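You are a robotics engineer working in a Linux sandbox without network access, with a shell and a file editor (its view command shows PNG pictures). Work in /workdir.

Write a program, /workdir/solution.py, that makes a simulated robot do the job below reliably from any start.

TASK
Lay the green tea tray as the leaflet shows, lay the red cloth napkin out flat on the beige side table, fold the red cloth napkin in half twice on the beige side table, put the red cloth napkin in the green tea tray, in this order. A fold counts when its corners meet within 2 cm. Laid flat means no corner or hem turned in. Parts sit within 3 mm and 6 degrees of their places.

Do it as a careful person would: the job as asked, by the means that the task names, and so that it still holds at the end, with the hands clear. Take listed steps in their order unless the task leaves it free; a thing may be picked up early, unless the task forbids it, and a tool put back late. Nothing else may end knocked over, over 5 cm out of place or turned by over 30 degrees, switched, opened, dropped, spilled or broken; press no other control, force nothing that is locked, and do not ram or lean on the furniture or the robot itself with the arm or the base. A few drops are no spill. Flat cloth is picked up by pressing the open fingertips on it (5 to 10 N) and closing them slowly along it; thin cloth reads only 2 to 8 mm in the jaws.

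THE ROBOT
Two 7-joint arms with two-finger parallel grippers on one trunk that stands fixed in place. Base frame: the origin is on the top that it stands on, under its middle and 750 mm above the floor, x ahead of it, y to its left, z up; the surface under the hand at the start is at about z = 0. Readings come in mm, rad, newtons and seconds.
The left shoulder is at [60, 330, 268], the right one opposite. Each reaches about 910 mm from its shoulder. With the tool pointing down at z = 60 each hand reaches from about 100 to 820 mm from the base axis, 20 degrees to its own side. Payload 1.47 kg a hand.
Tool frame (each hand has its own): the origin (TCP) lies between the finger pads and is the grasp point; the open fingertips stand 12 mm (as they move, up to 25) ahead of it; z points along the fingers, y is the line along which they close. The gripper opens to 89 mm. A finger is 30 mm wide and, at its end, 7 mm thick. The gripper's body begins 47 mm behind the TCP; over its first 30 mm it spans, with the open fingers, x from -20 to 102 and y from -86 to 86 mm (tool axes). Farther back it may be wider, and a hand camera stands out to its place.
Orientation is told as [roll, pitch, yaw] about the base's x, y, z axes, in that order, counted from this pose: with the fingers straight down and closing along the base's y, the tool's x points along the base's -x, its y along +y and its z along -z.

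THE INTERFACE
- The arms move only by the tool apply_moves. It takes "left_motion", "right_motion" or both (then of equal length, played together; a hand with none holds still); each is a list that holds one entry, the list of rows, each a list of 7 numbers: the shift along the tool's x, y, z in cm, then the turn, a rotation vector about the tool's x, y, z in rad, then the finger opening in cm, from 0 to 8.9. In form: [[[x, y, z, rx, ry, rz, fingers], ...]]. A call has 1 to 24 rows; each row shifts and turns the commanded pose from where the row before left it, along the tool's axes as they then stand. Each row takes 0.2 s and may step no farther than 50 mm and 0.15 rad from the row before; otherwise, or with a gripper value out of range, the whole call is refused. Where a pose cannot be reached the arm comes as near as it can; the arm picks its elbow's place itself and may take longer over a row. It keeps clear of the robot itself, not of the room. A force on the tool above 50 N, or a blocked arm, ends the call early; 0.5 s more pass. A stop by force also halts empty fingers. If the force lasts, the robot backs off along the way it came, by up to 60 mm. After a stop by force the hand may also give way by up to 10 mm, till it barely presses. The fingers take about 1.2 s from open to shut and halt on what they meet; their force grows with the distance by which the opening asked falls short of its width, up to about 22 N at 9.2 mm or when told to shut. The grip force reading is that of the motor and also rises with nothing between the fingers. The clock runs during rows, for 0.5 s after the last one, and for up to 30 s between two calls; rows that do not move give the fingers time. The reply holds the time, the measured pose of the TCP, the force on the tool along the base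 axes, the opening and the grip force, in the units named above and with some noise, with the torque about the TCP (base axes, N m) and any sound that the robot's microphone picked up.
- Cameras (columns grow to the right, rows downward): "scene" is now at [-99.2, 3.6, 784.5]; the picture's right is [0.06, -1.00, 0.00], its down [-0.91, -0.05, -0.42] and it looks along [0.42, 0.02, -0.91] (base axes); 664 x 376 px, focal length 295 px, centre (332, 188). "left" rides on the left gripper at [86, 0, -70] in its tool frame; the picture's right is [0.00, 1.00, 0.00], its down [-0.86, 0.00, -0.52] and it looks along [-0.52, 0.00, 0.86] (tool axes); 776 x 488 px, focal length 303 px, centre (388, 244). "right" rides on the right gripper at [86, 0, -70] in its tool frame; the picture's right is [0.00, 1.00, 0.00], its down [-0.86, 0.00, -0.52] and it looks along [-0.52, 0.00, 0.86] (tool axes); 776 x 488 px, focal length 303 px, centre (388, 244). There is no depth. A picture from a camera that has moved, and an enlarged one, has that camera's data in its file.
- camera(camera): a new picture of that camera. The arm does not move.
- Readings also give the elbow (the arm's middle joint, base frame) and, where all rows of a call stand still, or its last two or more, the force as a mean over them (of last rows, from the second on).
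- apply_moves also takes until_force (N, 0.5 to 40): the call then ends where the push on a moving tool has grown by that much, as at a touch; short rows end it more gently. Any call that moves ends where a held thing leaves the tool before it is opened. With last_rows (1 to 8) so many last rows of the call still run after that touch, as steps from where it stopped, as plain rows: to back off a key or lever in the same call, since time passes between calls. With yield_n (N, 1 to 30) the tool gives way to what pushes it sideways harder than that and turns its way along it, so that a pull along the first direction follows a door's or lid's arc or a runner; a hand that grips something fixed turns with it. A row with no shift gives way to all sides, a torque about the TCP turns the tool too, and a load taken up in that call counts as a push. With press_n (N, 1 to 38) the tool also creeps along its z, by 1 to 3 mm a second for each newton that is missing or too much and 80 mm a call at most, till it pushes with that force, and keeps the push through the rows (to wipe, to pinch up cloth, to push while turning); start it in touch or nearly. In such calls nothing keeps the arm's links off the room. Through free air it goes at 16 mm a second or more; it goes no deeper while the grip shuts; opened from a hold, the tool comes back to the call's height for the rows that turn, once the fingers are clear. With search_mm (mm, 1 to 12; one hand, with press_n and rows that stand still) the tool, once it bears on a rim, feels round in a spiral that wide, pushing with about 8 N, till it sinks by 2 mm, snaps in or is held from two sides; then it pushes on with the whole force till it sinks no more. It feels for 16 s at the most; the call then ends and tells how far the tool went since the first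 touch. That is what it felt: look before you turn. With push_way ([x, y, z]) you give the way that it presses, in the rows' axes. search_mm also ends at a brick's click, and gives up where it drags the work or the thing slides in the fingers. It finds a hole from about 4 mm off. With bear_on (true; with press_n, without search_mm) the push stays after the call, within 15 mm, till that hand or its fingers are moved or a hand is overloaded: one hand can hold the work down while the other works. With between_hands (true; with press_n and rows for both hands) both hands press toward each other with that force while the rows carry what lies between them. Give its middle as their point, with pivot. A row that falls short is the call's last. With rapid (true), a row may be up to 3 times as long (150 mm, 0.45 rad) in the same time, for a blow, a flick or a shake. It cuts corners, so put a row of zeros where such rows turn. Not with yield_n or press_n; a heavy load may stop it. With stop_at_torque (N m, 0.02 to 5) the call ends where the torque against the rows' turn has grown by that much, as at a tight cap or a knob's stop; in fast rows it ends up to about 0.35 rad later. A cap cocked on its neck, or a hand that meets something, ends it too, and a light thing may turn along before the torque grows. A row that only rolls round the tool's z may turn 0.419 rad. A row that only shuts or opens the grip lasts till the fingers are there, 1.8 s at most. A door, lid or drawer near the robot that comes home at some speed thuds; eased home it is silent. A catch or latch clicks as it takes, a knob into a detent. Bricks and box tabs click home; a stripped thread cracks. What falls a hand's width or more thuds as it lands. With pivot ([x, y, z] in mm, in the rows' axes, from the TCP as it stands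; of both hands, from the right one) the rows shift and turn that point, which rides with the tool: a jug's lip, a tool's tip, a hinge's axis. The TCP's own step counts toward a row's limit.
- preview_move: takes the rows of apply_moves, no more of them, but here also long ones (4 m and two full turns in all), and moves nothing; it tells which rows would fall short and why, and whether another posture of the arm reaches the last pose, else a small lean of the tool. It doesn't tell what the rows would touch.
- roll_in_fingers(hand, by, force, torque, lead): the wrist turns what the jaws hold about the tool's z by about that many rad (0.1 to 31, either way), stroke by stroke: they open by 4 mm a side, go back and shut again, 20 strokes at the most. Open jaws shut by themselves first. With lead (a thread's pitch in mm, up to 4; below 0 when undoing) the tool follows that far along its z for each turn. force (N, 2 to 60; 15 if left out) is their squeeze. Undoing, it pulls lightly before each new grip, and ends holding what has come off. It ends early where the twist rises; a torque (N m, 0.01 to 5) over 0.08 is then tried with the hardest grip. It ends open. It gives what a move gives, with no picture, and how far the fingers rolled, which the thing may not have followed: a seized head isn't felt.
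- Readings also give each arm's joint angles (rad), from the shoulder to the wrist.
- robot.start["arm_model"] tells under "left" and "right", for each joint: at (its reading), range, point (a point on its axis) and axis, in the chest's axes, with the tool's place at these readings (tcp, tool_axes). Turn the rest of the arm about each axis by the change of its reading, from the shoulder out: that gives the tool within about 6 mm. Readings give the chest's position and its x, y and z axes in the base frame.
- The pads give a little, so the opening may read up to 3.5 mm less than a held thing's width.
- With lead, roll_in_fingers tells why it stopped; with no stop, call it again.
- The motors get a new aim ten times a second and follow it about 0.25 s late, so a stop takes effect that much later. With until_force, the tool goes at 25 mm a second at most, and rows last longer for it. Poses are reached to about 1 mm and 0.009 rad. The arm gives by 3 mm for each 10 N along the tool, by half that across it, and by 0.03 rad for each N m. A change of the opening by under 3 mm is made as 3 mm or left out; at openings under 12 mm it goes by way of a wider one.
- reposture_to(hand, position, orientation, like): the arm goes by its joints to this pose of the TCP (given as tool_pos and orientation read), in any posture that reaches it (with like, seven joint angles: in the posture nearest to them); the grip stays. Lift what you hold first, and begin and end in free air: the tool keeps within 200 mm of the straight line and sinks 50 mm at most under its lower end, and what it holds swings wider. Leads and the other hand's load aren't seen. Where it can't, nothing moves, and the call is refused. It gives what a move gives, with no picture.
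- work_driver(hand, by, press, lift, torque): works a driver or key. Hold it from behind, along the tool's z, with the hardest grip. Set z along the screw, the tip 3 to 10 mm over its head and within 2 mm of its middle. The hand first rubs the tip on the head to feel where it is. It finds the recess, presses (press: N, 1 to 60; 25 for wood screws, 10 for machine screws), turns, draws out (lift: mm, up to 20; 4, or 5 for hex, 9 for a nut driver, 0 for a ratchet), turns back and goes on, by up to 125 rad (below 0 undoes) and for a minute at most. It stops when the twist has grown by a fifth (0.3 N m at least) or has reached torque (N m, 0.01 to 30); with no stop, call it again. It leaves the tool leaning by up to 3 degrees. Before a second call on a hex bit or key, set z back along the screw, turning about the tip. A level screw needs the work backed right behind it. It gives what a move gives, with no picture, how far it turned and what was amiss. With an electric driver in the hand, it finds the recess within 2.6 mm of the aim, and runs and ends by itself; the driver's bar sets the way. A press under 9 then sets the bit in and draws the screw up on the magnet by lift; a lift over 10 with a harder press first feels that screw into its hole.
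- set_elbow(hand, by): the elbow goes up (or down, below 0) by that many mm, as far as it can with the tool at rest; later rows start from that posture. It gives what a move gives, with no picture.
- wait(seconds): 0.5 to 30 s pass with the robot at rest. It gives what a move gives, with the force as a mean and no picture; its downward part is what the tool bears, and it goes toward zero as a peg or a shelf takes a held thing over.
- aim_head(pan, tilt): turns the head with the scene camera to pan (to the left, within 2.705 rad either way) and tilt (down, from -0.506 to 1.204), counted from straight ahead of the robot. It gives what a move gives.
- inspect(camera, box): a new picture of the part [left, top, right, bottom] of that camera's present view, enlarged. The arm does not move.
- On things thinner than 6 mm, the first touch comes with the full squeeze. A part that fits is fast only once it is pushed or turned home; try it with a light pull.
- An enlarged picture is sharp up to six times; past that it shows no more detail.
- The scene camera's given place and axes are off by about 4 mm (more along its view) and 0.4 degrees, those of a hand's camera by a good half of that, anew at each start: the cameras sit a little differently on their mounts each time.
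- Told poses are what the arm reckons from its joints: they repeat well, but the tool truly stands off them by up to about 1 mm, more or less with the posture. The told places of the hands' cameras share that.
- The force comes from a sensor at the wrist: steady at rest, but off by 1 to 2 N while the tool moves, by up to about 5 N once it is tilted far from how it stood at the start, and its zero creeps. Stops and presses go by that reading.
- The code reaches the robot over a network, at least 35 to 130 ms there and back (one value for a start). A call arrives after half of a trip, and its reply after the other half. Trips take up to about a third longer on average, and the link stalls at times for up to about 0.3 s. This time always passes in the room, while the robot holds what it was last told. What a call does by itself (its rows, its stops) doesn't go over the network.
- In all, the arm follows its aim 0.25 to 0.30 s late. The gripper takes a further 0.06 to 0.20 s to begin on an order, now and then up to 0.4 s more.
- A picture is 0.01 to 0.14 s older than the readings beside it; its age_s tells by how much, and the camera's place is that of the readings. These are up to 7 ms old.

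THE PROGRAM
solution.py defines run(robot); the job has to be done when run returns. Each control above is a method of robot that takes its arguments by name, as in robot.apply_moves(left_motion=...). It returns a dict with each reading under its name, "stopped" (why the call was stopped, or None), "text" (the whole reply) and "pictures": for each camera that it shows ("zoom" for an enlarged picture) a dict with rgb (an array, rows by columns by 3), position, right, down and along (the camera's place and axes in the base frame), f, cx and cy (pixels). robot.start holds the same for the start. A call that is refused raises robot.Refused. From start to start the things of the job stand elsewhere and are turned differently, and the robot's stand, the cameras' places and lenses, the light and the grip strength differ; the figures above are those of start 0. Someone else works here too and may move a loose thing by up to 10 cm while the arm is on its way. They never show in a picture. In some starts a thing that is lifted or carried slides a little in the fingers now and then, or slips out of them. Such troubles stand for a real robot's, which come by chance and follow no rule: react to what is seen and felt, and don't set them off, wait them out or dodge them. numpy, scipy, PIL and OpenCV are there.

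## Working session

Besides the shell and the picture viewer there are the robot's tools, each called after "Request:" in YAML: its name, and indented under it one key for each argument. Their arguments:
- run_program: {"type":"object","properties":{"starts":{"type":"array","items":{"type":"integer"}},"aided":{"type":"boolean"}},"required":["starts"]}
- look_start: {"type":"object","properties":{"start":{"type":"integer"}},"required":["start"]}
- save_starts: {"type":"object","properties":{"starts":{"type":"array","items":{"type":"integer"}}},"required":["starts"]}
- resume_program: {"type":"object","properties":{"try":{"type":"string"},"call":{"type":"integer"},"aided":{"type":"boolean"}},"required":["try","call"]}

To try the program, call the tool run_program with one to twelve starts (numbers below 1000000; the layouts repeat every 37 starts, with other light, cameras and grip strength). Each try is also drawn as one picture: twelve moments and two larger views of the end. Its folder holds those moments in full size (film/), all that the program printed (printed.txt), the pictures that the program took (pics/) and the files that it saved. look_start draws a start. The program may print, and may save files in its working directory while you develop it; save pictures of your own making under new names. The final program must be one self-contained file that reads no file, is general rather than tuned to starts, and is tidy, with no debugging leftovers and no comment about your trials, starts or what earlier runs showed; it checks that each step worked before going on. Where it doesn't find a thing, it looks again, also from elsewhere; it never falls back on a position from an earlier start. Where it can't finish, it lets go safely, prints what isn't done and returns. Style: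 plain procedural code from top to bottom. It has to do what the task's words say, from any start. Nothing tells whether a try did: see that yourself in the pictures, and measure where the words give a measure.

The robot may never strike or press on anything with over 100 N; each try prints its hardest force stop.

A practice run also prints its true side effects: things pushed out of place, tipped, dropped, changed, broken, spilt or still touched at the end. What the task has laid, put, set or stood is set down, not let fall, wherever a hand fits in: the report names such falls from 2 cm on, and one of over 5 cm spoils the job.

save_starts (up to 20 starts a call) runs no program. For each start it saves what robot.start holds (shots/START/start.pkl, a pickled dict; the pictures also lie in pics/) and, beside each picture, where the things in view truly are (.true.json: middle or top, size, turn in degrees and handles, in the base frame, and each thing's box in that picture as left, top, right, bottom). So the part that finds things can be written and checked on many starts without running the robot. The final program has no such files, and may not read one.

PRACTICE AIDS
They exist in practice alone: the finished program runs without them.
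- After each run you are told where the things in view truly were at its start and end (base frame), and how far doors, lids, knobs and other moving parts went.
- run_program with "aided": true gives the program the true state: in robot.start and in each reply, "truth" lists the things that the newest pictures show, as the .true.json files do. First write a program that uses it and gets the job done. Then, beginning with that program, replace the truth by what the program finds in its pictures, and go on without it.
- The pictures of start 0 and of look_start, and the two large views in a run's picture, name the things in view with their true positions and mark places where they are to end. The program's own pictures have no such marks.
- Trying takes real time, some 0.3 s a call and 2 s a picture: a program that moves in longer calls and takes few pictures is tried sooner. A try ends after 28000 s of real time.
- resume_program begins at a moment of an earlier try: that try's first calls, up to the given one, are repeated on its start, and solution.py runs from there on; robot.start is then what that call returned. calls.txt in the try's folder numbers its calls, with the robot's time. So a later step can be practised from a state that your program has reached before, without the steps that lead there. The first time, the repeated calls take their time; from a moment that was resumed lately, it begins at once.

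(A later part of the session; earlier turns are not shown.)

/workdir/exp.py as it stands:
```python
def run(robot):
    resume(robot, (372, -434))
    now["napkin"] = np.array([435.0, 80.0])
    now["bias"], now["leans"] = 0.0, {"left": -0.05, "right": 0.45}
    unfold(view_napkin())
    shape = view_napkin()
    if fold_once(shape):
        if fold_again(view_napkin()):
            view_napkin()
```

```bash
cd /workdir; ls; cat build.sh; wc -l src/*.py lib.py exp.py; cat src/base.py
```

```text
__pycache__
build.sh
exp.py
kin.py
kin2.py
last.sh
leaf.py
lib.py
lib_old.py
mont.py
own.py
pics
runs
sheet.py
shots
show.py
side.sh
solution.py
src
stack.py
start0
strip.sh
t1.py
t10.py
t11.py
t12.py
t2.py
t3.py
t4.py
t5.py
t6.py
t7.py
t8.py
t9.py
tl.py
util.py
v
views.py
#!/bin/bash
cd /workdir; cat src/base.py src/see.py src/napsee.py src/arm.py src/tray.py src/cloth.py $(ls src/fold.py 2>/dev/null) src/dev.py lib.py ${1:-exp.py} > solution.py; python3 -m py_compile solution.py
  183 src/arm.py
  225 src/base.py
  308 src/cloth.py
   81 src/dev.py
   85 src/fold.py
   82 src/napsee.py
  222 src/see.py
  304 src/tray.py
   32 lib.py
    9 exp.py
 1531 total
import time

import cv2
import numpy as np
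from scipy import ndimage
from scipy.optimize import least_squares
from scipy.spatial.transform import Rotation

HANDS = ("left", "right")
SHOULDER = {"left": np.array([60.0, 330.0]), "right": np.array([60.0, -330.0])}
DOWN = np.diag([-1.0, 1.0, -1.0])
OPEN = 89.0
PARTS = {
    "pot": {"rims": ((27.0, 48.0), (25.0, 48.0)), "height": 48.0, "width": 54.0, "tips": 20.0, "sink": 0.0, "seat": 0.0},
    "lid": {"rims": ((28.0, 9.0),), "height": 30.0, "width": 16.0, "tips": 16.0, "sink": 7.0, "on": "pot", "seat": 41.0},
    "holder": {"rims": ((30.0, 15.0), (22.5, 15.0)), "height": 15.0, "width": 60.0, "tips": 8.5, "sink": 0.0, "seat": 0.0},
    "beaker": {"rims": ((27.8, 76.0), (25.5, 76.0)), "height": 76.0, "width": 55.0, "tips": 50.0, "sink": 11.0, "on": "holder", "seat": 5.0},
}
RING = ((36.55, 0.0), (34.25, 0.0))
RING_PITCH = 78.9
SPOKE = np.linspace(-6.0, 6.0, 97)
RING_AHEAD = 107.5
TRAY = (157.5, 125.0)
TRAY_FLOOR = 4.0
FOREARM = (78.0, 48.0)
SETTING = (("pot", 1), ("lid", 1), ("holder", 0), ("holder", 2), ("beaker", 0), ("beaker", 2))
HOVER = 140.0
REACH = 670.0
SIDE = 315.0
MARGIN = 47.0
CELL = 1.5
TIP = 24.0
PRESS = 7.0
# Ways of laying hanging cloth down: the distance before the end and the height of the fingertips.
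HANG = ((470, 440), (430, 400), (130, 100), (35, 25), (0, 8))
SPREAD = ((370, 308), (325, 274), (190, 148), (60, 26), (0, 7))
DIAGONAL = ((280, 245), (235, 205), (140, 110), (50, 26), (0, 7))
FOLD = ((260, 178), (215, 148), (130, 110), (50, 45), (20, 22), (0, 20))
now = {"wood": {}, "mount": {}, "parts": [], "laid": [], "cloth": []}


def rot(v):
    return Rotation.from_rotvec(v).as_matrix()


def rotvec(m):
    return Rotation.from_matrix(m).as_rotvec()


def wrap(a):
    return (a + np.pi) % (2 * np.pi) - np.pi


def unit(v):
    v = np.asarray(v, float)
    return v / (np.linalg.norm(v) + 1e-12)


def heading(a):
    return np.array([np.cos(a), np.sin(a)])


def at(xy, z):
    return np.array([xy[0], xy[1], z], float)


def pairs(items):
    return zip(items[:-1], items[1:])


def call(name, **args):
    reply = getattr(now["robot"], name)(**args)
    now["reply"] = {**now["reply"], **reply}
    return reply


def position(hand):
    return np.array(now["reply"][hand + "_tool_pos"], float)


def attitude(hand):
    return Rotation.from_euler("xyz", now["reply"][hand + "_orientation"]).as_matrix() @ DOWN


def width(hand):
    return now["reply"][hand + "_gripper_width"]


def force(hand):
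    return np.array(now["reply"][hand + "_wrist_force"], float)


def azimuth(hand, p):
    d = np.asarray(p)[:2] - SHOULDER[hand]
    return np.arctan2(d[1], d[0])


def tool(yaw, lean=(0.0, 0.0)):
    """Tool axes for a hand that points down, turned by yaw, then leant by a level rotation vector."""
    return rot([lean[0], lean[1], 0.0]) @ rot([0.0, 0.0, yaw]) @ DOWN


def yaw_and_lean(hand):
    r = attitude(hand)
    axis = np.cross([0.0, 0.0, -1.0], r[:, 2])
    lean = unit(axis) * np.arccos(np.clip(-r[2, 2], -1, 1))
    level = rot(-lean) @ r
    return np.arctan2(-level[1, 0], -level[0, 0]), lean[:2]


def twist(hand, p, yaw):
    """How far the wrist is from its stop: both 0 and 2 pi are out of range."""
    return (azimuth(hand, p) - yaw) % (2 * np.pi)


def joints(hand):
    return np.array(now["reply"][hand + "_joint angles"], float)


def skeleton(hand, angles):
    """For given joint angles: a point on each joint's axis, the axes, and the tool's place and axes."""
    model = now["arm"][hand]
    turned, shift, points, axes = np.eye(3), np.zeros(3), [], []
    for point, axis, change in zip(model["point"], model["axis"], np.asarray(angles) - model["at"]):
        points.append(turned @ point + shift)
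        axes.append(turned @ axis)
        turn = rot(unit(axes[-1]) * change)
        turned, shift = turn @ turned, turn @ (shift - points[-1]) + points[-1]
    return np.array(points) + now["chest"], np.array(axes), turned @ model["tcp"] + shift + now["chest"], turned @ model["tool_axes"]


def plan(hand, stops):
    """Unwrapped states [x, y, z, yaw, lean x, lean y, opening], from the present one through the stops."""
    p = position(hand)
    yaw, lean = yaw_and_lean(hand)
    wrist = now["reply"][hand + "_joint angles"][6]
    w = np.pi + (wrist if hand == "right" else -wrist)
    yaw = azimuth(hand, p) - w + wrap(yaw - azimuth(hand, p) + w)
    states = [np.array([*p, yaw, *lean, now["grip"][hand]])]
    for stop in stops:
        s = states[-1].copy()
        s[:3] = stop.get("p", s[:3])
        if "yaw" in stop:
            s[3] = azimuth(hand, s) - twist(hand, s, stop["yaw"])
        s[3] += stop.get("turn", 0.0)
        s[4:6] = stop.get("lean", s[4:6])
        s[6] = stop.get("grip", s[6])
        states.append(s)
    return states


def rows_for(hand, states):
    rows = []
    for a, b in pairs(states):
        ra, rb = tool(a[3], a[4:6]), tool(b[3], b[4:6])
        rows.append([*(ra.T @ (b[:3] - a[:3]) / 10), *rotvec(ra.T @ rb), b[6] / 10])
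    return [[float(v) for v in row] for row in rows]


def move(paths, step=45.0, **options):
    """Move one hand or both through lists of stops (dicts of p, yaw, lean, grip, step, rows)."""
    plans = {h: plan(h, stops) for h, stops in paths.items()}
    tracks = {h: [plans[h][0]] for h in plans}
    for k in range(max(len(s) for s in paths.values())):
        count = 1
        for h, stops in paths.items():
            if k < len(stops):
                d = plans[h][k + 1] - plans[h][k]
                turn = np.hypot(d[3], np.linalg.norm(d[4:6]))
                count = max(count, np.linalg.norm(d[:3]) / stops[k].get("step", step), turn / 0.14, stops[k].get("rows", 1))
        count = int(np.ceil(count - 1e-6))
        for h in plans:
            a, b = plans[h][min(k, len(paths[h]))], plans[h][min(k + 1, len(paths[h]))]
            tracks[h] += [a + (b - a) * (i + 1) / count for i in range(count)]
    rows = {h: rows_for(h, tracks[h]) for h in plans}
    total = len(next(iter(rows.values())))
    for i in range(0, total, 24):
        reply = call("apply_moves", **{h + "_motion": [rows[h][i:i + 24]] for h in rows}, **options)
        for h in rows:
            now["grip"][h] = float(tracks[h][min(i + 24, total)][6])
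        if reply["stopped"]:
            break
    return reply


def go(hand, step=45.0, options=None, **stop):
    return move({hand: [stop]}, step, **(options or {}))


def picture(camera):
    return as_mounted(camera, call("camera", camera=camera)["pictures"][camera])


def as_mounted(camera, pic):
    return remounted({**pic, "camera": camera}, now["mount"].get(camera, np.zeros(6)))


def project(pic, points):
    d = np.asarray(points, float) - pic["position"]
    depth = np.maximum(d @ pic["along"], 1e-3)
    return np.stack([pic["cx"] + pic["f"] * (d @ pic["right"]) / depth, pic["cy"] + pic["f"] * (d @ pic["down"]) / depth], -1)


def rays(pic, pixels):
    pixels = np.asarray(pixels, float)
    u, v = (pixels[..., :1] - pic["cx"]) / pic["f"], (pixels[..., 1:] - pic["cy"]) / pic["f"]
    return u * pic["right"] + v * pic["down"] + pic["along"]


def on_plane(pic, pixels, z=0.0):
    d = rays(pic, pixels)
    return pic["position"] + d * ((z - pic["position"][2]) / d[..., 2:])


def zoom(camera, pic, points, margin=8):
    uv = project(pic, points)
    h, w = pic["rgb"].shape[:2]
    lo, hi = np.maximum(uv.min(0) - margin, 0), np.minimum(uv.max(0) + margin, [w, h])
    return as_mounted(camera, call("inspect", camera=camera, box=[int(v) for v in (*lo, *hi)])["pictures"]["zoom"])


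def begin(robot):
    now.update(robot=robot, reply=robot.start, arm=robot.start["arm_model"], chest=np.array(robot.start["chest position"], float))
    now["grip"] = {h: OPEN if width(h) > 85 else (0.0 if robot.start[h + "_grip_force"] > 5 else width(h)) for h in HANDS}
```

```bash
cd /workdir; cat src/cloth.py
```

```text
# ---------------------------------------------------------------- handling cloth

def slack(hand, xy, z=30.0):
    """How far points are inside the space where a hand that points down may work at any yaw."""
    x, y = np.moveaxis(np.asarray(xy, float), -1, 0)
    (far, left), (row_x, row_y) = now["table"][1], now["row"][:2]
    own, other = (np.hypot(x - 60, y - 330 * s) for s in ((1, -1) if hand == "left" else (-1, 1)))
    leaflet = np.hypot(np.maximum(row_x + 90 - x, 0), np.maximum(y - row_y - 280, 0))
    beaker = np.hypot(x - row_x, y - row_y - RING_PITCH)
    return np.min([reach_at(z) - 12 - own, own - 219 + 0.12 * z, other - 187 + 0.06 * z, far - 120 - x, left - 115 - y, leaflet - 110, beaker - 145, y - row_y - 180, x - 165], 0)


def both_fit(left, right):
    """Whether the hands can work at these points, each clear of the other and of its arm."""
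    def off_arm(p, hand, q):
        return np.linalg.norm(np.linspace(SHOULDER[hand], q, 30) - p, axis=1).min()

    return min(slack("left", left), slack("right", right), np.linalg.norm(left - right) - 225, off_arm(left, "right", right) - 170, off_arm(right, "left", left) - 170) > 0


def work_spot():
    return np.array([390.0, np.clip(now["row"][1] + 470, 40.0, 190.0)])


def find_lane(sides, half, path, wish, swing, size, goal, weights=(0.03, 0.03)):
    """Where to lay hanging cloth of a size down: the end of the way, its direction, and the path shortened to fit."""
    ends = mesh((180, now["row"][1] + 180), now["table"][1] - 110, 10.0, 0.0)[..., :2].reshape(-1, 2)
    best = (-np.inf,)
    for way in wish + np.linspace(-swing, swing, 2 * int(swing / 0.15) + 1):
        rims = [in_frame(ends, way, -back, side * size[1] / 2) for back in (0, size[0]) for side in (-1, 1)]
        lies = np.min([np.maximum(slack("left", p), slack("right", p)) for p in rims], 0)
        merit = 0.25 * np.minimum(lies, 25) - abs(in_frame(ends, way, -size[0] / 2, 0.0) - goal) @ weights - 5 * abs(way - wish) / max(swing, 0.7)
        for scale in (1.0, 0.94, 0.88, 0.82, 0.76):
            free = np.min([slack(h, in_frame(ends, way, -back * scale, side * half), z + TIP) for h, side in sides.items() for back, z in path], 0)
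            total = merit + 2 * np.minimum(free, 2) + 110 * scale
            if total.max() > best[0]:
                best = total.max(), ends[total.argmax()], way, [(back * scale, z) for back, z in path], free[total.argmax()], lies[total.argmax()]
    note("lane", best[1], best[2], best[3][0], "free", best[4], "lies", best[5])
    return best[1:4]


def lean_to(way, angle):
    """The lean that takes the wrist toward a direction."""
    return angle * heading(way + np.pi / 2)


def fingertips(hand):
    return position(hand) + TIP * attitude(hand)[:, 2]


def held_at(tips, lean):
    return {"p": tips - TIP * tool(0.0, lean)[:, 2], "lean": lean}


def unwrapped(hand, p, yaw):
    return azimuth(hand, p) - twist(hand, p, yaw)


def either_way(hand, p, yaw, turn, later):
    """Of a yaw at p and its opposite, the one that leaves the wrist most room for a turn and the points that follow."""
    def spare(y):
        first = twist(hand, p, y)
        return min(3 * (np.pi - abs(first - np.pi)) - 0.7, 0.9, *(np.pi - abs(azimuth(hand, q) - y - turn - np.pi) for q in later))

    return max((unwrapped(hand, p, yaw + k * np.pi) for k in (0, 1)), key=lambda y: spare(y) - 0.02 * wrist_travel(hand, p, y))


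def bear(holds, frames, step=25.0):
    """Carry cloth through frames (middle, direction, half the hands' distance, height of the fingertips).

    holds gives each hand's side of the direction, its yaw against it and its lean along it. Returns whether all still hold.
    """
    paths = {hand: [] for hand in holds}
    for middle, way, half, z in frames:
        for hand, (side, yaw, lean) in holds.items():
            tips = at(in_frame(middle, way, 0.0, side * half), z)
            yaw = np.clip(way + yaw, azimuth(hand, tips) - 2 * np.pi + 0.4, azimuth(hand, tips) - 0.4)
            paths[hand].append({**held_at(tips, lean_to(way, lean)), "yaw": yaw})
    return glide(paths, step) and all(width(h) > 1.2 for h in holds)


def lifting(middle, way, half, lane, new_half):
    """Frames that lift cloth from where it is held to the start of a lane."""
    end, new_way, path = lane
    first, last = np.r_[middle, way, half, min(path[0][1], 150)], np.r_[end - path[0][0] * heading(new_way), new_way, new_half, path[0][1]]
    steps = np.linspace(first, last, 2 + int(abs(new_way - way) / 0.5))
    return [(s[:2], *s[2:]) for s in steps]


def landing(lane, half):
    end, way, path = lane
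    return [(end - back * heading(way), way, half, z) for back, z in path[1:]]


def pinch(spots, top=4.0):
    """Press the open fingertips on the cloth and close them along it. spots gives each hand's point and opening."""
    move({h: [{"p": at(xy, position(h)[2]), "grip": gap}, {"p": at(xy, top + tips_ahead(gap) + 12), "step": 25}] for h, (xy, gap) in spots.items()})
    press_down(spots, PRESS)
    move({h: [{"grip": 14.0, "rows": int(gap / 6)}] for h, (_, gap) in spots.items()}, press_n=PRESS)
    weak = list(spots)
    for _ in range(3):
        move({h: [{"grip": 6.0}] for h in weak}, press_n=PRESS)
        move({h: [{"grip": 0.0}] for h in weak})
        weak = [h for h in weak if now["reply"][h + "_grip_force"] < 15]
        if not weak:
            break
    move({h: [{"p": position(h) + [0, 0, 8], "step": 8}] for h in spots})
    note("pinch", {h: (width(h), now["reply"][h + "_grip_force"], gap) for h, (_, gap) in spots.items()})


def grasp(spots, top=4.0):
    """Pinch cloth up, again and wider where the fingers come up empty. Returns whether all hands hold it."""
    for _ in range(3):
        pinch(spots, top)
        spots = {h: (xy, gap + 8) for h, (xy, gap) in spots.items() if width(h) < 1.4}
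        if not spots:
            return True
    return False


def stretch(most):
    """Draw the hands apart until the cloth between them is taut; returns how far apart they then are."""
    left, right = position("left"), position("right")
    more = unit(left - right) * (most - np.linalg.norm(left - right)) / 2
    move({"left": [{"p": left + more}], "right": [{"p": right - more}]}, 5.0, until_force=2.5)
    return np.linalg.norm(position("left") - position("right"))


def leave(hands, way, gap=22.0, ahead=25.0):
    """Open the fingers and go off the cloth, ahead and up."""
    move({h: [{"grip": gap, "rows": 2}] for h in hands})
    move({h: [{"p": position(h) + at(ahead * heading(way), 25), "step": 12}, {"p": position(h) + at(ahead * heading(way), 95)}] for h in hands})


def press_down(hands, press):
    """Bring the fingertips down on the cloth and press."""
    for hand in hands:
        go(hand, p=at(position(hand), tips_ahead(width(hand)) - 6), step=3, options={"until_force": 3.0})
    move({h: [{"rows": 3}] for h in hands}, press_n=press)


def unpinch(hands, gap):
    """Open the fingers along the table, which spreads the pinched ridge out again, and lift them."""
    press_down(hands, 5.0)
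    move({h: [{"grip": gap, "rows": int(gap / 6)}, {"rows": 2}] for h in hands}, press_n=5.0)
    move({h: [{"p": position(h) + [0, 0, 20], "step": 10}, {"p": position(h) + [0, 0, 90]}] for h in hands})


def give_up_hold(hands):
    """Lower what the hands still hold to the table and let it go."""
    note("GIVE UP", [width(h) for h in hands])
    glide({h: [{"p": at(position(h), min(position(h)[2], 60.0))}] for h in hands}, 25.0)
    leave(hands, 0.0, 40.0, 0.0)


def hover(hand, xy, yaw, gap):
    """Go above a point of the napkin and look at it from there."""
    rise(hand, 110.0)
    travel(hand, at(xy, 120.0), yaw, then=[{"p": at(xy, 27.0)}], grip=gap)
    grid = mesh(xy - 130, xy + 130, CELL, 2.0)
    return shape_of(grid, *cloth_layers(keep(tag("hover_" + hand[0]), picture(hand)), grid))


def make_way(spots):
    """Before both hands go to their points: take the right one out of the left one's way."""
    here = position("right")[:2]
    if np.linalg.norm(np.linspace(position("left")[:2], spots["left"], 20) - here, axis=1).min() < 260:
        park("right")


def view_napkin():
    """The napkin's shape from above, in as many views as it takes to see all of it."""
    (_, right), (far, left) = now["table"]
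    grid = mesh((-20, max(right, now["row"][1] - 130)), (far - 12, left - 12), CELL, 2.0)
    searches = [(250, left - 220), work_spot(), (500, left - 220), (330, now["row"][1] + 230)]
    layers, aim, looks = np.zeros((3,) + grid.shape[:2]), now["napkin"], 0
    take_turn("left")
    while True:
        spot = np.array([max(aim[0], 340.0), min(aim[1], left - 170)]) - SHOULDER["left"]
        spot = at(SHOULDER["left"] + unit(spot) * min(np.linalg.norm(spot), 540.0), 410.0)
        rise("left", HOVER)
        travel("left", spot, azimuth("left", spot) + np.pi, lean=lean_to(azimuth("left", spot), -0.2), grip=OPEN)
        pic = picture("left")
        seen = np.array(cloth_layers(pic, grid))
        layers = np.where(seen[2] > 0, seen, layers)
        shape = shape_of(grid, layers[0], layers[1], layers[2] > 0)
        if shape is None and not searches:
            raise RuntimeError("the napkin was not found")
        looks += shape is not None
        if shape is not None and (shape["hidden"].mean() < 0.01 or looks == 3):
            now["napkin"] = shape["middle"]
            saw(pic, shape)
            return shape
        aim = searches.pop(0) if shape is None else shape["middle"] + 90 * unit(shape["outline"][shape["hidden"]].mean(0) - shape["middle"])


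# ---------------------------------------------------------------- laying the napkin flat

def worth(tip):
    """How likely a tip is one of the napkin's corners."""
    return max(tip["square"], 0.55 if tip["angle"] < 1.92 else 0.25)


def pinch_point(tip):
    return tip["p"] + np.clip(24 / np.tan(tip["angle"] / 2 - 0.07), 27, 45) * heading(tip["way"])


def same_tip(shape, tip):
    """A tip as a closer view shows it, or None if the napkin no longer lies so."""
    if shape is None:
        return None
    near = [t for t in tips_of(shape) if np.linalg.norm(t["p"] - tip["p"]) < 18]
    return near[0] if near else (tip if read(shape, "patch", [pinch_point(tip)])[0] > 0.5 and np.linalg.norm(shape["outline"] - tip["p"], axis=1).min() < 15 else None)


def hang_by(tip):
    """Lift the napkin by one tip until it hangs free, and draw it out along the table."""
    p = pinch_point(tip)
    hand = "left" if slack("left", p) > min(slack("right", p), 0) else "right"
    lane = find_lane({hand: 0}, 0.0, HANG, -np.pi / 2 if hand == "left" else np.pi / 2, 1.5, (420, 120), work_spot())
    end, way, path = lane
    turn = wrap(way + np.pi - tip["way"])
    yaw = either_way(hand, p, tip["way"], turn, [end - path[0][0] * heading(way), end])
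    take_turn(hand)
    tip = same_tip(hover(hand, p, yaw, 42.0), tip)
    if tip is None:
        return
    p, holds = pinch_point(tip), {hand: (0, yaw + turn - way, 0.0)}
    if grasp({hand: (p, 42.0)}, 25.0) and bear(holds, lifting(p, way - turn, 0.0, lane, 0.0), 35.0) and bear(holds, landing(lane, 0.0)):
        leave([hand], way, 40.0, 0.0)
        now["napkin"] = end - 190 * heading(way)
    else:
        give_up_hold([hand])


def spread_by(shape, tips):
    """Lift the napkin by two tips, draw it taut between them and lay it down with its body trailing."""
    spots = {h: pinch_point(tips[h]) for h in HANDS}
    line = np.arctan2(*(spots["left"] - spots["right"])[::-1])
    side = 1 if (spots["left"] - shape["middle"]) @ heading(line - np.pi / 2) > 0 else -1
    sides, way, wish = {"left": side, "right": -side}, line - side * np.pi / 2, (1 - side) * np.pi / 2
    lane = find_lane(sides, 142.0, SPREAD, wish, 0.6, (SIDE, SIDE), work_spot())
    holds = {}
    make_way(spots)
    for hand in HANDS:
        inward = np.pi + sides[hand] * np.pi / 4
        turn = wrap(way + inward - tips[hand]["way"]) + lane[1] - way
        later = [in_frame(lane[0], lane[1], -back, sides[hand] * 142.0) for back in (0, lane[2][0][0])]
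        yaw = either_way(hand, spots[hand], tips[hand]["way"], turn, later)
        holds[hand] = sides[hand], yaw + turn - lane[1], 0.0
        tip = same_tip(hover(hand, spots[hand], yaw, 42.0), tips[hand])
        if tip is None:
            return
        spots[hand] = pinch_point(tip)
    middle, half = (spots["left"] + spots["right"]) / 2, np.linalg.norm(spots["left"] - spots["right"]) / 2
    way += wrap(np.arctan2(*(spots["left"] - spots["right"])[::-1]) - line)
    if not (grasp({h: (spots[h], 42.0) for h in HANDS}, 20.0) and bear(holds, lifting(middle, way, half - 2, lane, max(min(half - 8, 130), 112)), 35.0)):
        return give_up_hold(HANDS)
    half = stretch(330.0) / 2 - 4
    film("taut")
    frames = landing(lane, half)
    if half > 157:
        lane = find_lane(sides, 200.0, DIAGONAL, lane[1], 0.45, (230, 300), work_spot())
        bear(holds, [(lane[0] - lane[2][0][0] * heading(lane[1]), lane[1], half, lane[2][0][1])])
        half = stretch(420.0) / 2 - 4
        frames = landing(lane, half)
    note("taut", 2 * half + 8)
    if not bear(holds, frames):
        return give_up_hold(HANDS)
    film("laid")
    unpinch(HANDS, 50.0)
    now["napkin"] = lane[0] - 135 * heading(lane[1])


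def unfold(shape):
    """One step toward a flat napkin: spread it by the two likeliest corners, or else hang it by one."""
    tips, best = tips_of(shape), (1.25, None)
    for a in tips:
        for b in tips:
            distance = np.linalg.norm(a["p"] - b["p"])
            value = worth(a) + worth(b) + (0.7 if 265 < distance < 335 else 0.2 if distance > 375 else 0.0) + 0.1 * unit(a["p"] - b["p"])[1]
            if value > best[0] and a["p"][1] > b["p"][1] and both_fit(pinch_point(a), pinch_point(b)):
                best = value, {"left": a, "right": b}
    if best[1]:
        note("SPREAD", best[0], [t["p"] for t in best[1].values()])
        return spread_by(shape, best[1])
    inner = [{"p": p, "way": np.arctan2(*(shape["middle"] - p)[::-1]), "angle": np.pi, "square": 0.0} for p in shape["outline"][::12]]
    reachable = [t for t in tips + inner if max(slack(h, pinch_point(t)) for h in HANDS) > 0]
    if not reachable:
        raise RuntimeError("the napkin lies out of reach")
    tip = max(reachable, key=lambda t: worth(t) - 0.2 * t["angle"] + np.linalg.norm(t["p"] - shape["middle"]) / 400)
    note("HANG", tip["p"], worth(tip))
    hang_by(tip)


def lies_flat(shape):
    corners = [t for t in tips_of(shape) if t["square"] > 0.75]
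    return len(corners) == 4 and shape["share"] > 0.93


def lay_flat():
    for _ in range(12):
        shape = view_napkin()
        if lies_flat(shape):
            return shape
        unfold(shape)
    raise RuntimeError("the napkin could not be laid flat")
```

```bash
cd /workdir; cat src/fold.py src/dev.py lib.py exp.py
```

```text
# ---------------------------------------------------------------- folding the napkin and putting it in the tray

def closer_stripe(hand, stripe, inset, yaw, gap):
    """Hover over the end of a stripe and find it again from there; None if it has gone."""
    shape = hover(hand, stripe[0] + inset * heading(stripe[1]), yaw, gap)
    return None if shape is None else find_stripe(shape, *stripe, 12.0, 0.12)


def fold_once(shape):
    """Pinch up both ends of the middle stripe, let the halves hang side by side and lay them down."""
    middle, line, _, _ = box_of(shape)
    line = np.pi / 2 + wrap(4 * line) / 4
    sides, way, spots, holds = {"left": 1, "right": -1}, line - np.pi / 2, {}, {}
    stripes = {h: find_stripe(shape, middle + s * SIDE / 2 * heading(line), way - s * np.pi / 2) for h, s in sides.items()}
    if any(s is None for s in stripes.values()) or not both_fit(*(p + 13 * heading(w) for p, w in stripes.values())):
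        return False
    lane = find_lane(sides, 146.0, FOLD, 0.0, 0.3, (SIDE / 2, SIDE), work_spot())
    make_way({"left": stripes["left"][0]})
    for hand, side in sides.items():
        later = [in_frame(lane[0], lane[1], -back, side * 146.0) for back in (0, lane[2][0][0])]
        yaw = either_way(hand, stripes[hand][0], line, lane[1] - way, later)
        stripe = closer_stripe(hand, stripes[hand], 13.0, yaw, 38.0)
        if stripe is None:
            return False
        spots[hand], holds[hand] = stripe[0] + 13 * heading(stripe[1]) - 2 * heading(way), (side, yaw - way, 0.0)
    middle, half = (spots["left"] + spots["right"]) / 2, np.linalg.norm(spots["left"] - spots["right"]) / 2
    if grasp({h: (spots[h], 38.0) for h in HANDS}) and bear(holds, lifting(middle, way, half - 1, lane, half - 2)):
        half = stretch(320.0) / 2 - 3
        leaves("hang1", lane[1])
        if bear(holds, landing(lane, half)):
            leave(HANDS, lane[1])
            now["napkin"] = lane[0] - 75 * heading(lane[1])
            return True
    give_up_hold(HANDS)
    return False


def tray_lane():
    """The x at which the folded napkin lies clear of the tray's rim and of the tea things."""
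    return now["row"][0] - 140


def pinch_both_layers(xy, across):
    """Pinch the open edge of the strip with the right hand, again a little aside where the ridge does not close up."""
    for shift in (0.0, 5.0, -5.0):
        pinch({"right": (xy + shift * heading(across), 68.0)})
        if 1.4 < width("right") < 6:
            return True
        unpinch(["right"], 68.0)
    return False


def fold_again(strip):
    """Pinch up the strip's middle, at its open edge and at its spine, and lay the halves down toward the tray."""
    middle, line, (_, breadth), _ = box_of(strip)
    way = wrap(2 * line + np.pi) / 2 - np.pi / 2
    inward, sides = way + np.pi / 2, {"left": 1, "right": -1}
    edge = find_stripe(strip, middle - breadth / 2 * heading(inward), inward)
    if edge is None or abs(inward) > 0.5 or min(slack(h, middle + s * 64 * heading(inward)) for h, s in sides.items()) < 0:
        return False
    lane = find_lane(sides, 63.0, FOLD, -np.pi / 2, 0.3, (SIDE / 2, SIDE / 2), (tray_lane(), now["row"][1] + 330), (0.15, 0.01))
    take_turn("right")
    yaws = {h: unwrapped(h, middle, inward + (s + 1) * np.pi / 2) for h, s in sides.items()}
    edge = closer_stripe("right", edge, 15.0, yaws["right"], 68.0)
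    if edge is None or not pinch_both_layers(edge[0] + 15 * heading(edge[1]) - now["bias"] * heading(way), way):
        return False
    leaves("pinched", way)
    open_end = fingertips("right")
    move({"right": [held_at(open_end, lean_to(way, 0.5))]})
    spine = open_end[:2] + max(breadth - 30, 122) * heading(edge[1])
    travel("left", at(spine - 110 * heading(way) + 25 * heading(inward), 140.0), yaws["left"], then=[{"p": at(spine, 27.0)}], grip=58.0)
    move({"left": [{"p": at(spine + 20 * heading(inward), 90.0)}, {"p": at(spine, 70.0)}]}, 12.0, until_force=6.0)
    holds = {h: (s, yaws[h] - way, now["leans"][h]) for h, s in sides.items()}
    middle, half = (open_end[:2] + spine) / 2, np.linalg.norm(spine - open_end[:2]) / 2
    way += wrap(edge[1] - inward)
    if grasp({"left": (spine, 58.0)}) and bear(holds, [(middle, way, half, 10.0)] + lifting(middle, way, half, lane, half)):
        leaves("hang2", lane[1])
        if bear(holds, landing(lane, half)):
            leaves("laid2", lane[1])
            leave(HANDS, lane[1])
            now["napkin"], now["ahead"] = lane[0] - 75 * heading(lane[1]), lane[1]
            return True
    give_up_hold(HANDS)
    return False

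def truth(name):
    return [t for t in now["reply"].get("truth", []) if name in t["name"]]


def box3(c, r, z0, z1):
    return [[c[0] + a, c[1] + b, z] for a in (-r, r) for b in (-r, r) for z in (z0, z1)]


def say(tag, hand):
    r = now["reply"]
    print(tag, "t", r["clock"], hand[0], r[hand + "_tool_pos"], r[hand + "_orientation"], "F", r[hand + "_wrist_force"], "w", width(hand), r[hand + "_grip_force"], r["stopped"] or "")


def nap(tag=""):
    t = truth("napkin")
    if not t:
        print(tag, "napkin not seen"); return None
    t = t[0]
    print(tag, "nap", np.array(t["own_corners"]).astype(int).tolist(), "top", t["top_z"], "open", t["lies_open"], {k: v for k, v in t.items() if k not in ("name", "centre", "corners", "top_z", "own_corners", "lies_open", "box")})
    return np.array(t["own_corners"])


def keep(name, pic, **more):
    import pickle
    pickle.dump(dict(pic=pic, truth=now["reply"].get("truth"), reply={k: v for k, v in now["reply"].items() if k != "pictures"}, **more), open(name + ".pkl", "wb"))
    return pic


def note(*a):
    np.set_printoptions(precision=2, suppress=True, linewidth=200)
    with open("log.txt", "a") as f:
        print(round(now["reply"]["clock"]), *[round(float(x), 2) if isinstance(x, (float, np.floating)) else x for x in a], file=f)


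def check(kind, foot, extra):
    t = [t for t in now["reply"].get("truth", []) if t["name"].endswith(kind)]
    if t:
        t = min(t, key=lambda t: np.linalg.norm(np.array(t["centre"][:2]) - foot[:2]))
        note("  true", kind, foot, "err", foot[:2] - t["centre"][:2], t["foot_top_z"], "tilt", t["tilt"], extra)


def check_held(hand, kind, offset):
    keep(f"held_{kind}_{round(now['reply']['clock'])}", picture(hand), offset=offset)
    check(kind, position(hand) + attitude(hand) @ offset, "held")


_call = call


def call(name, **args):
    r = _call(name, **args)
    if r.get("stopped") and "as much as was asked" not in r["stopped"]:
        note("STOP", name, r["stopped"])
    odd = [l for l in r["text"].split("\n") if not l.startswith(("clock", "left_", "right_", "chest", "head pan", "left joints", "right joints")) and not any(w in l for w in ("hardest press", "stops so far", "as much as was asked", "stopped in row"))]
    if odd and name not in ("camera", "inspect") and odd != now.get("odd"):
        note("TEXT", name, odd)
        now["odd"] = odd
    if "left_elbow" in r:
        import json
        with open("joints.txt", "a") as f:
            print(json.dumps([name, r["clock"]] + [r[h + k] for h in HANDS for k in ("_tool_pos", "_orientation", "_joint angles", "_elbow", "_wrist_force", "_gripper_width")]), file=f)
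    return r


ARM = {'left': {'at': [0.4222, -0.42883, -0.11886, 2.28394, -0.05358, 1.28578, -2.81679], 'range': [[-3.05433, 3.05433], [-2.02458, 2.05949], [-3.05433, 3.05433], [-0.05236, 3.15905], [-3.05433, 3.05433], [-1.65806, 3.10669], [-3.05433, 3.05433]], 'point': [[60.0, 330.0, 0.0], [60.0, 330.0, 0.0], [-51.1, 379.9, 266.5], [-5.4, 366.2, 288.2], [327.6, 256.9, 265.6], [327.6, 256.9, 265.6], [399.4, 232.5, 168.5]], 'axis': [[0.0, 0.0, -1.0], [0.4098, 0.9122, 0.0], [0.3793, -0.1704, -0.9094], [0.3086, 0.9499, -0.0493], [-0.9079, 0.3096, 0.2827], [0.3233, 0.9463, 0.0021], [0.0008, -0.0025, 1.0]], 'slides': [False, False, False, False, False, False, False], 'tcp': [399.3, 232.9, 18.7], 'tool_axes': [[-1.0, 0.0044, 0.0008], [0.0044, 1.0, 0.0025], [-0.0008, 0.0025, -1.0]]}, 'right': {'at': [0.89658, -0.35483, -0.25552, 2.15094, -0.08849, 1.33745, -2.46423], 'range': [[-3.05433, 3.05433], [-2.02458, 2.05949], [-3.05433, 3.05433], [-0.05236, 3.15905], [-3.05433, 3.05433], [-1.65806, 3.10669], [-3.05433, 3.05433]], 'point': [[60.0, -330.0, 0.0], [60.0, -330.0, 0.0], [-3.6, -409.5, 274.8], [36.5, -380.6, 292.4], [314.5, -166.0, 287.8], [314.5, -166.0, 287.8], [373.5, -118.4, 190.6]], 'axis': [[0.0, 0.0, 1.0], [-0.7812, 0.6243, 0.0], [-0.2169, -0.2714, 0.9377], [-0.6078, 0.7892, 0.0878], [0.7578, 0.6095, -0.2328], [-0.6264, 0.7795, 0.0019], [-0.0024, 0.0005, -1.0]], 'slides': [False, False, False, False, False, False, False], 'tcp': [373.1, -118.3, 40.8], 'tool_axes': [[-1.0, 0.0005, 0.0024], [0.0005, 1.0, 0.0005], [-0.0024, 0.0005, -1.0]]}}


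def resume(robot, tray):
    now.update(robot=robot, reply=robot.start, arm=ARM, chest=np.array([0.0, 0.0, 268.0]))
    if "left_tool_pos" not in robot.start:
        call("wait", seconds=0.5)
    now["grip"] = {h: OPEN if width(h) > 85 else (0.0 if width(h) < 9 else width(h)) for h in HANDS}
    now["table"] = np.array([tray[0] - 415.0, tray[1] - 260]), np.array([tray[0] + 362.0, tray[1] + 915])
    now["row"] = np.array([tray[0] + 107.5, tray[1], 0.0])
    now["laid"] = [{"kind": k, "ring": r, "foot": seat(k, r), "off": np.zeros(2)} for k, r in SETTING]


def top_view(name, centre, half=300):
    pic = keep(name, zoom("scene", picture("scene"), box3(centre, half, 0, 20)))
    return nap(name)

def tag(name):
    return "%04d_%s" % (now["reply"]["clock"], name)


def state(name):
    t = truth("napkin")
    if t:
        t = t[0]
        c = np.array(t["own_corners"])
        d = lambda i, j: int(np.linalg.norm(c[i] - c[j]))
        note("  ==", name, "open", t["lies_open"], "top", t["top_z"], c.astype(int).tolist(), "sides", [d(0, 1), d(1, 2), d(2, 3), d(3, 0)], "diag", [d(0, 2), d(1, 3)])


def saw(pic, shape):
    keep(tag("view"), pic, shape={**shape, "patch": shape["patch"].astype(bool), "stripes": shape["stripes"].astype(np.float16)})
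    state("view")
    note("  saw", round(shape["share"], 3), box_of(shape)[2], [(t["p"].astype(int).tolist(), int(np.degrees(t["angle"])), round(float(t["square"]), 1)) for t in tips_of(shape)])


def film(name):
    keep(tag(name), picture("scene"))
    state(name)


def leaves(name, way):
    keep(tag(name), picture("scene"))
    t = truth("napkin")
    if t:
        c = np.array(t[0]["own_corners"])
        d = c[:, :2] - fingertips("right")[:2]
        note("  ==", name, "along", (d @ heading(way)).round().astype(int), "across", (d @ heading(way + np.pi / 2)).round().astype(int), "z", c[:, 2].astype(int), "tips z", [round(fingertips(h)[2]) for h in HANDS], "w", [width(h) for h in HANDS])
def run(robot):
    resume(robot, (372, -434))
    now["napkin"] = np.array([435.0, 80.0])
    now["bias"], now["leans"] = 0.0, {"left": -0.05, "right": 0.45}
    unfold(view_napkin())
    shape = view_napkin()
    if fold_once(shape):
        if fold_again(view_napkin()):
            view_napkin()
```

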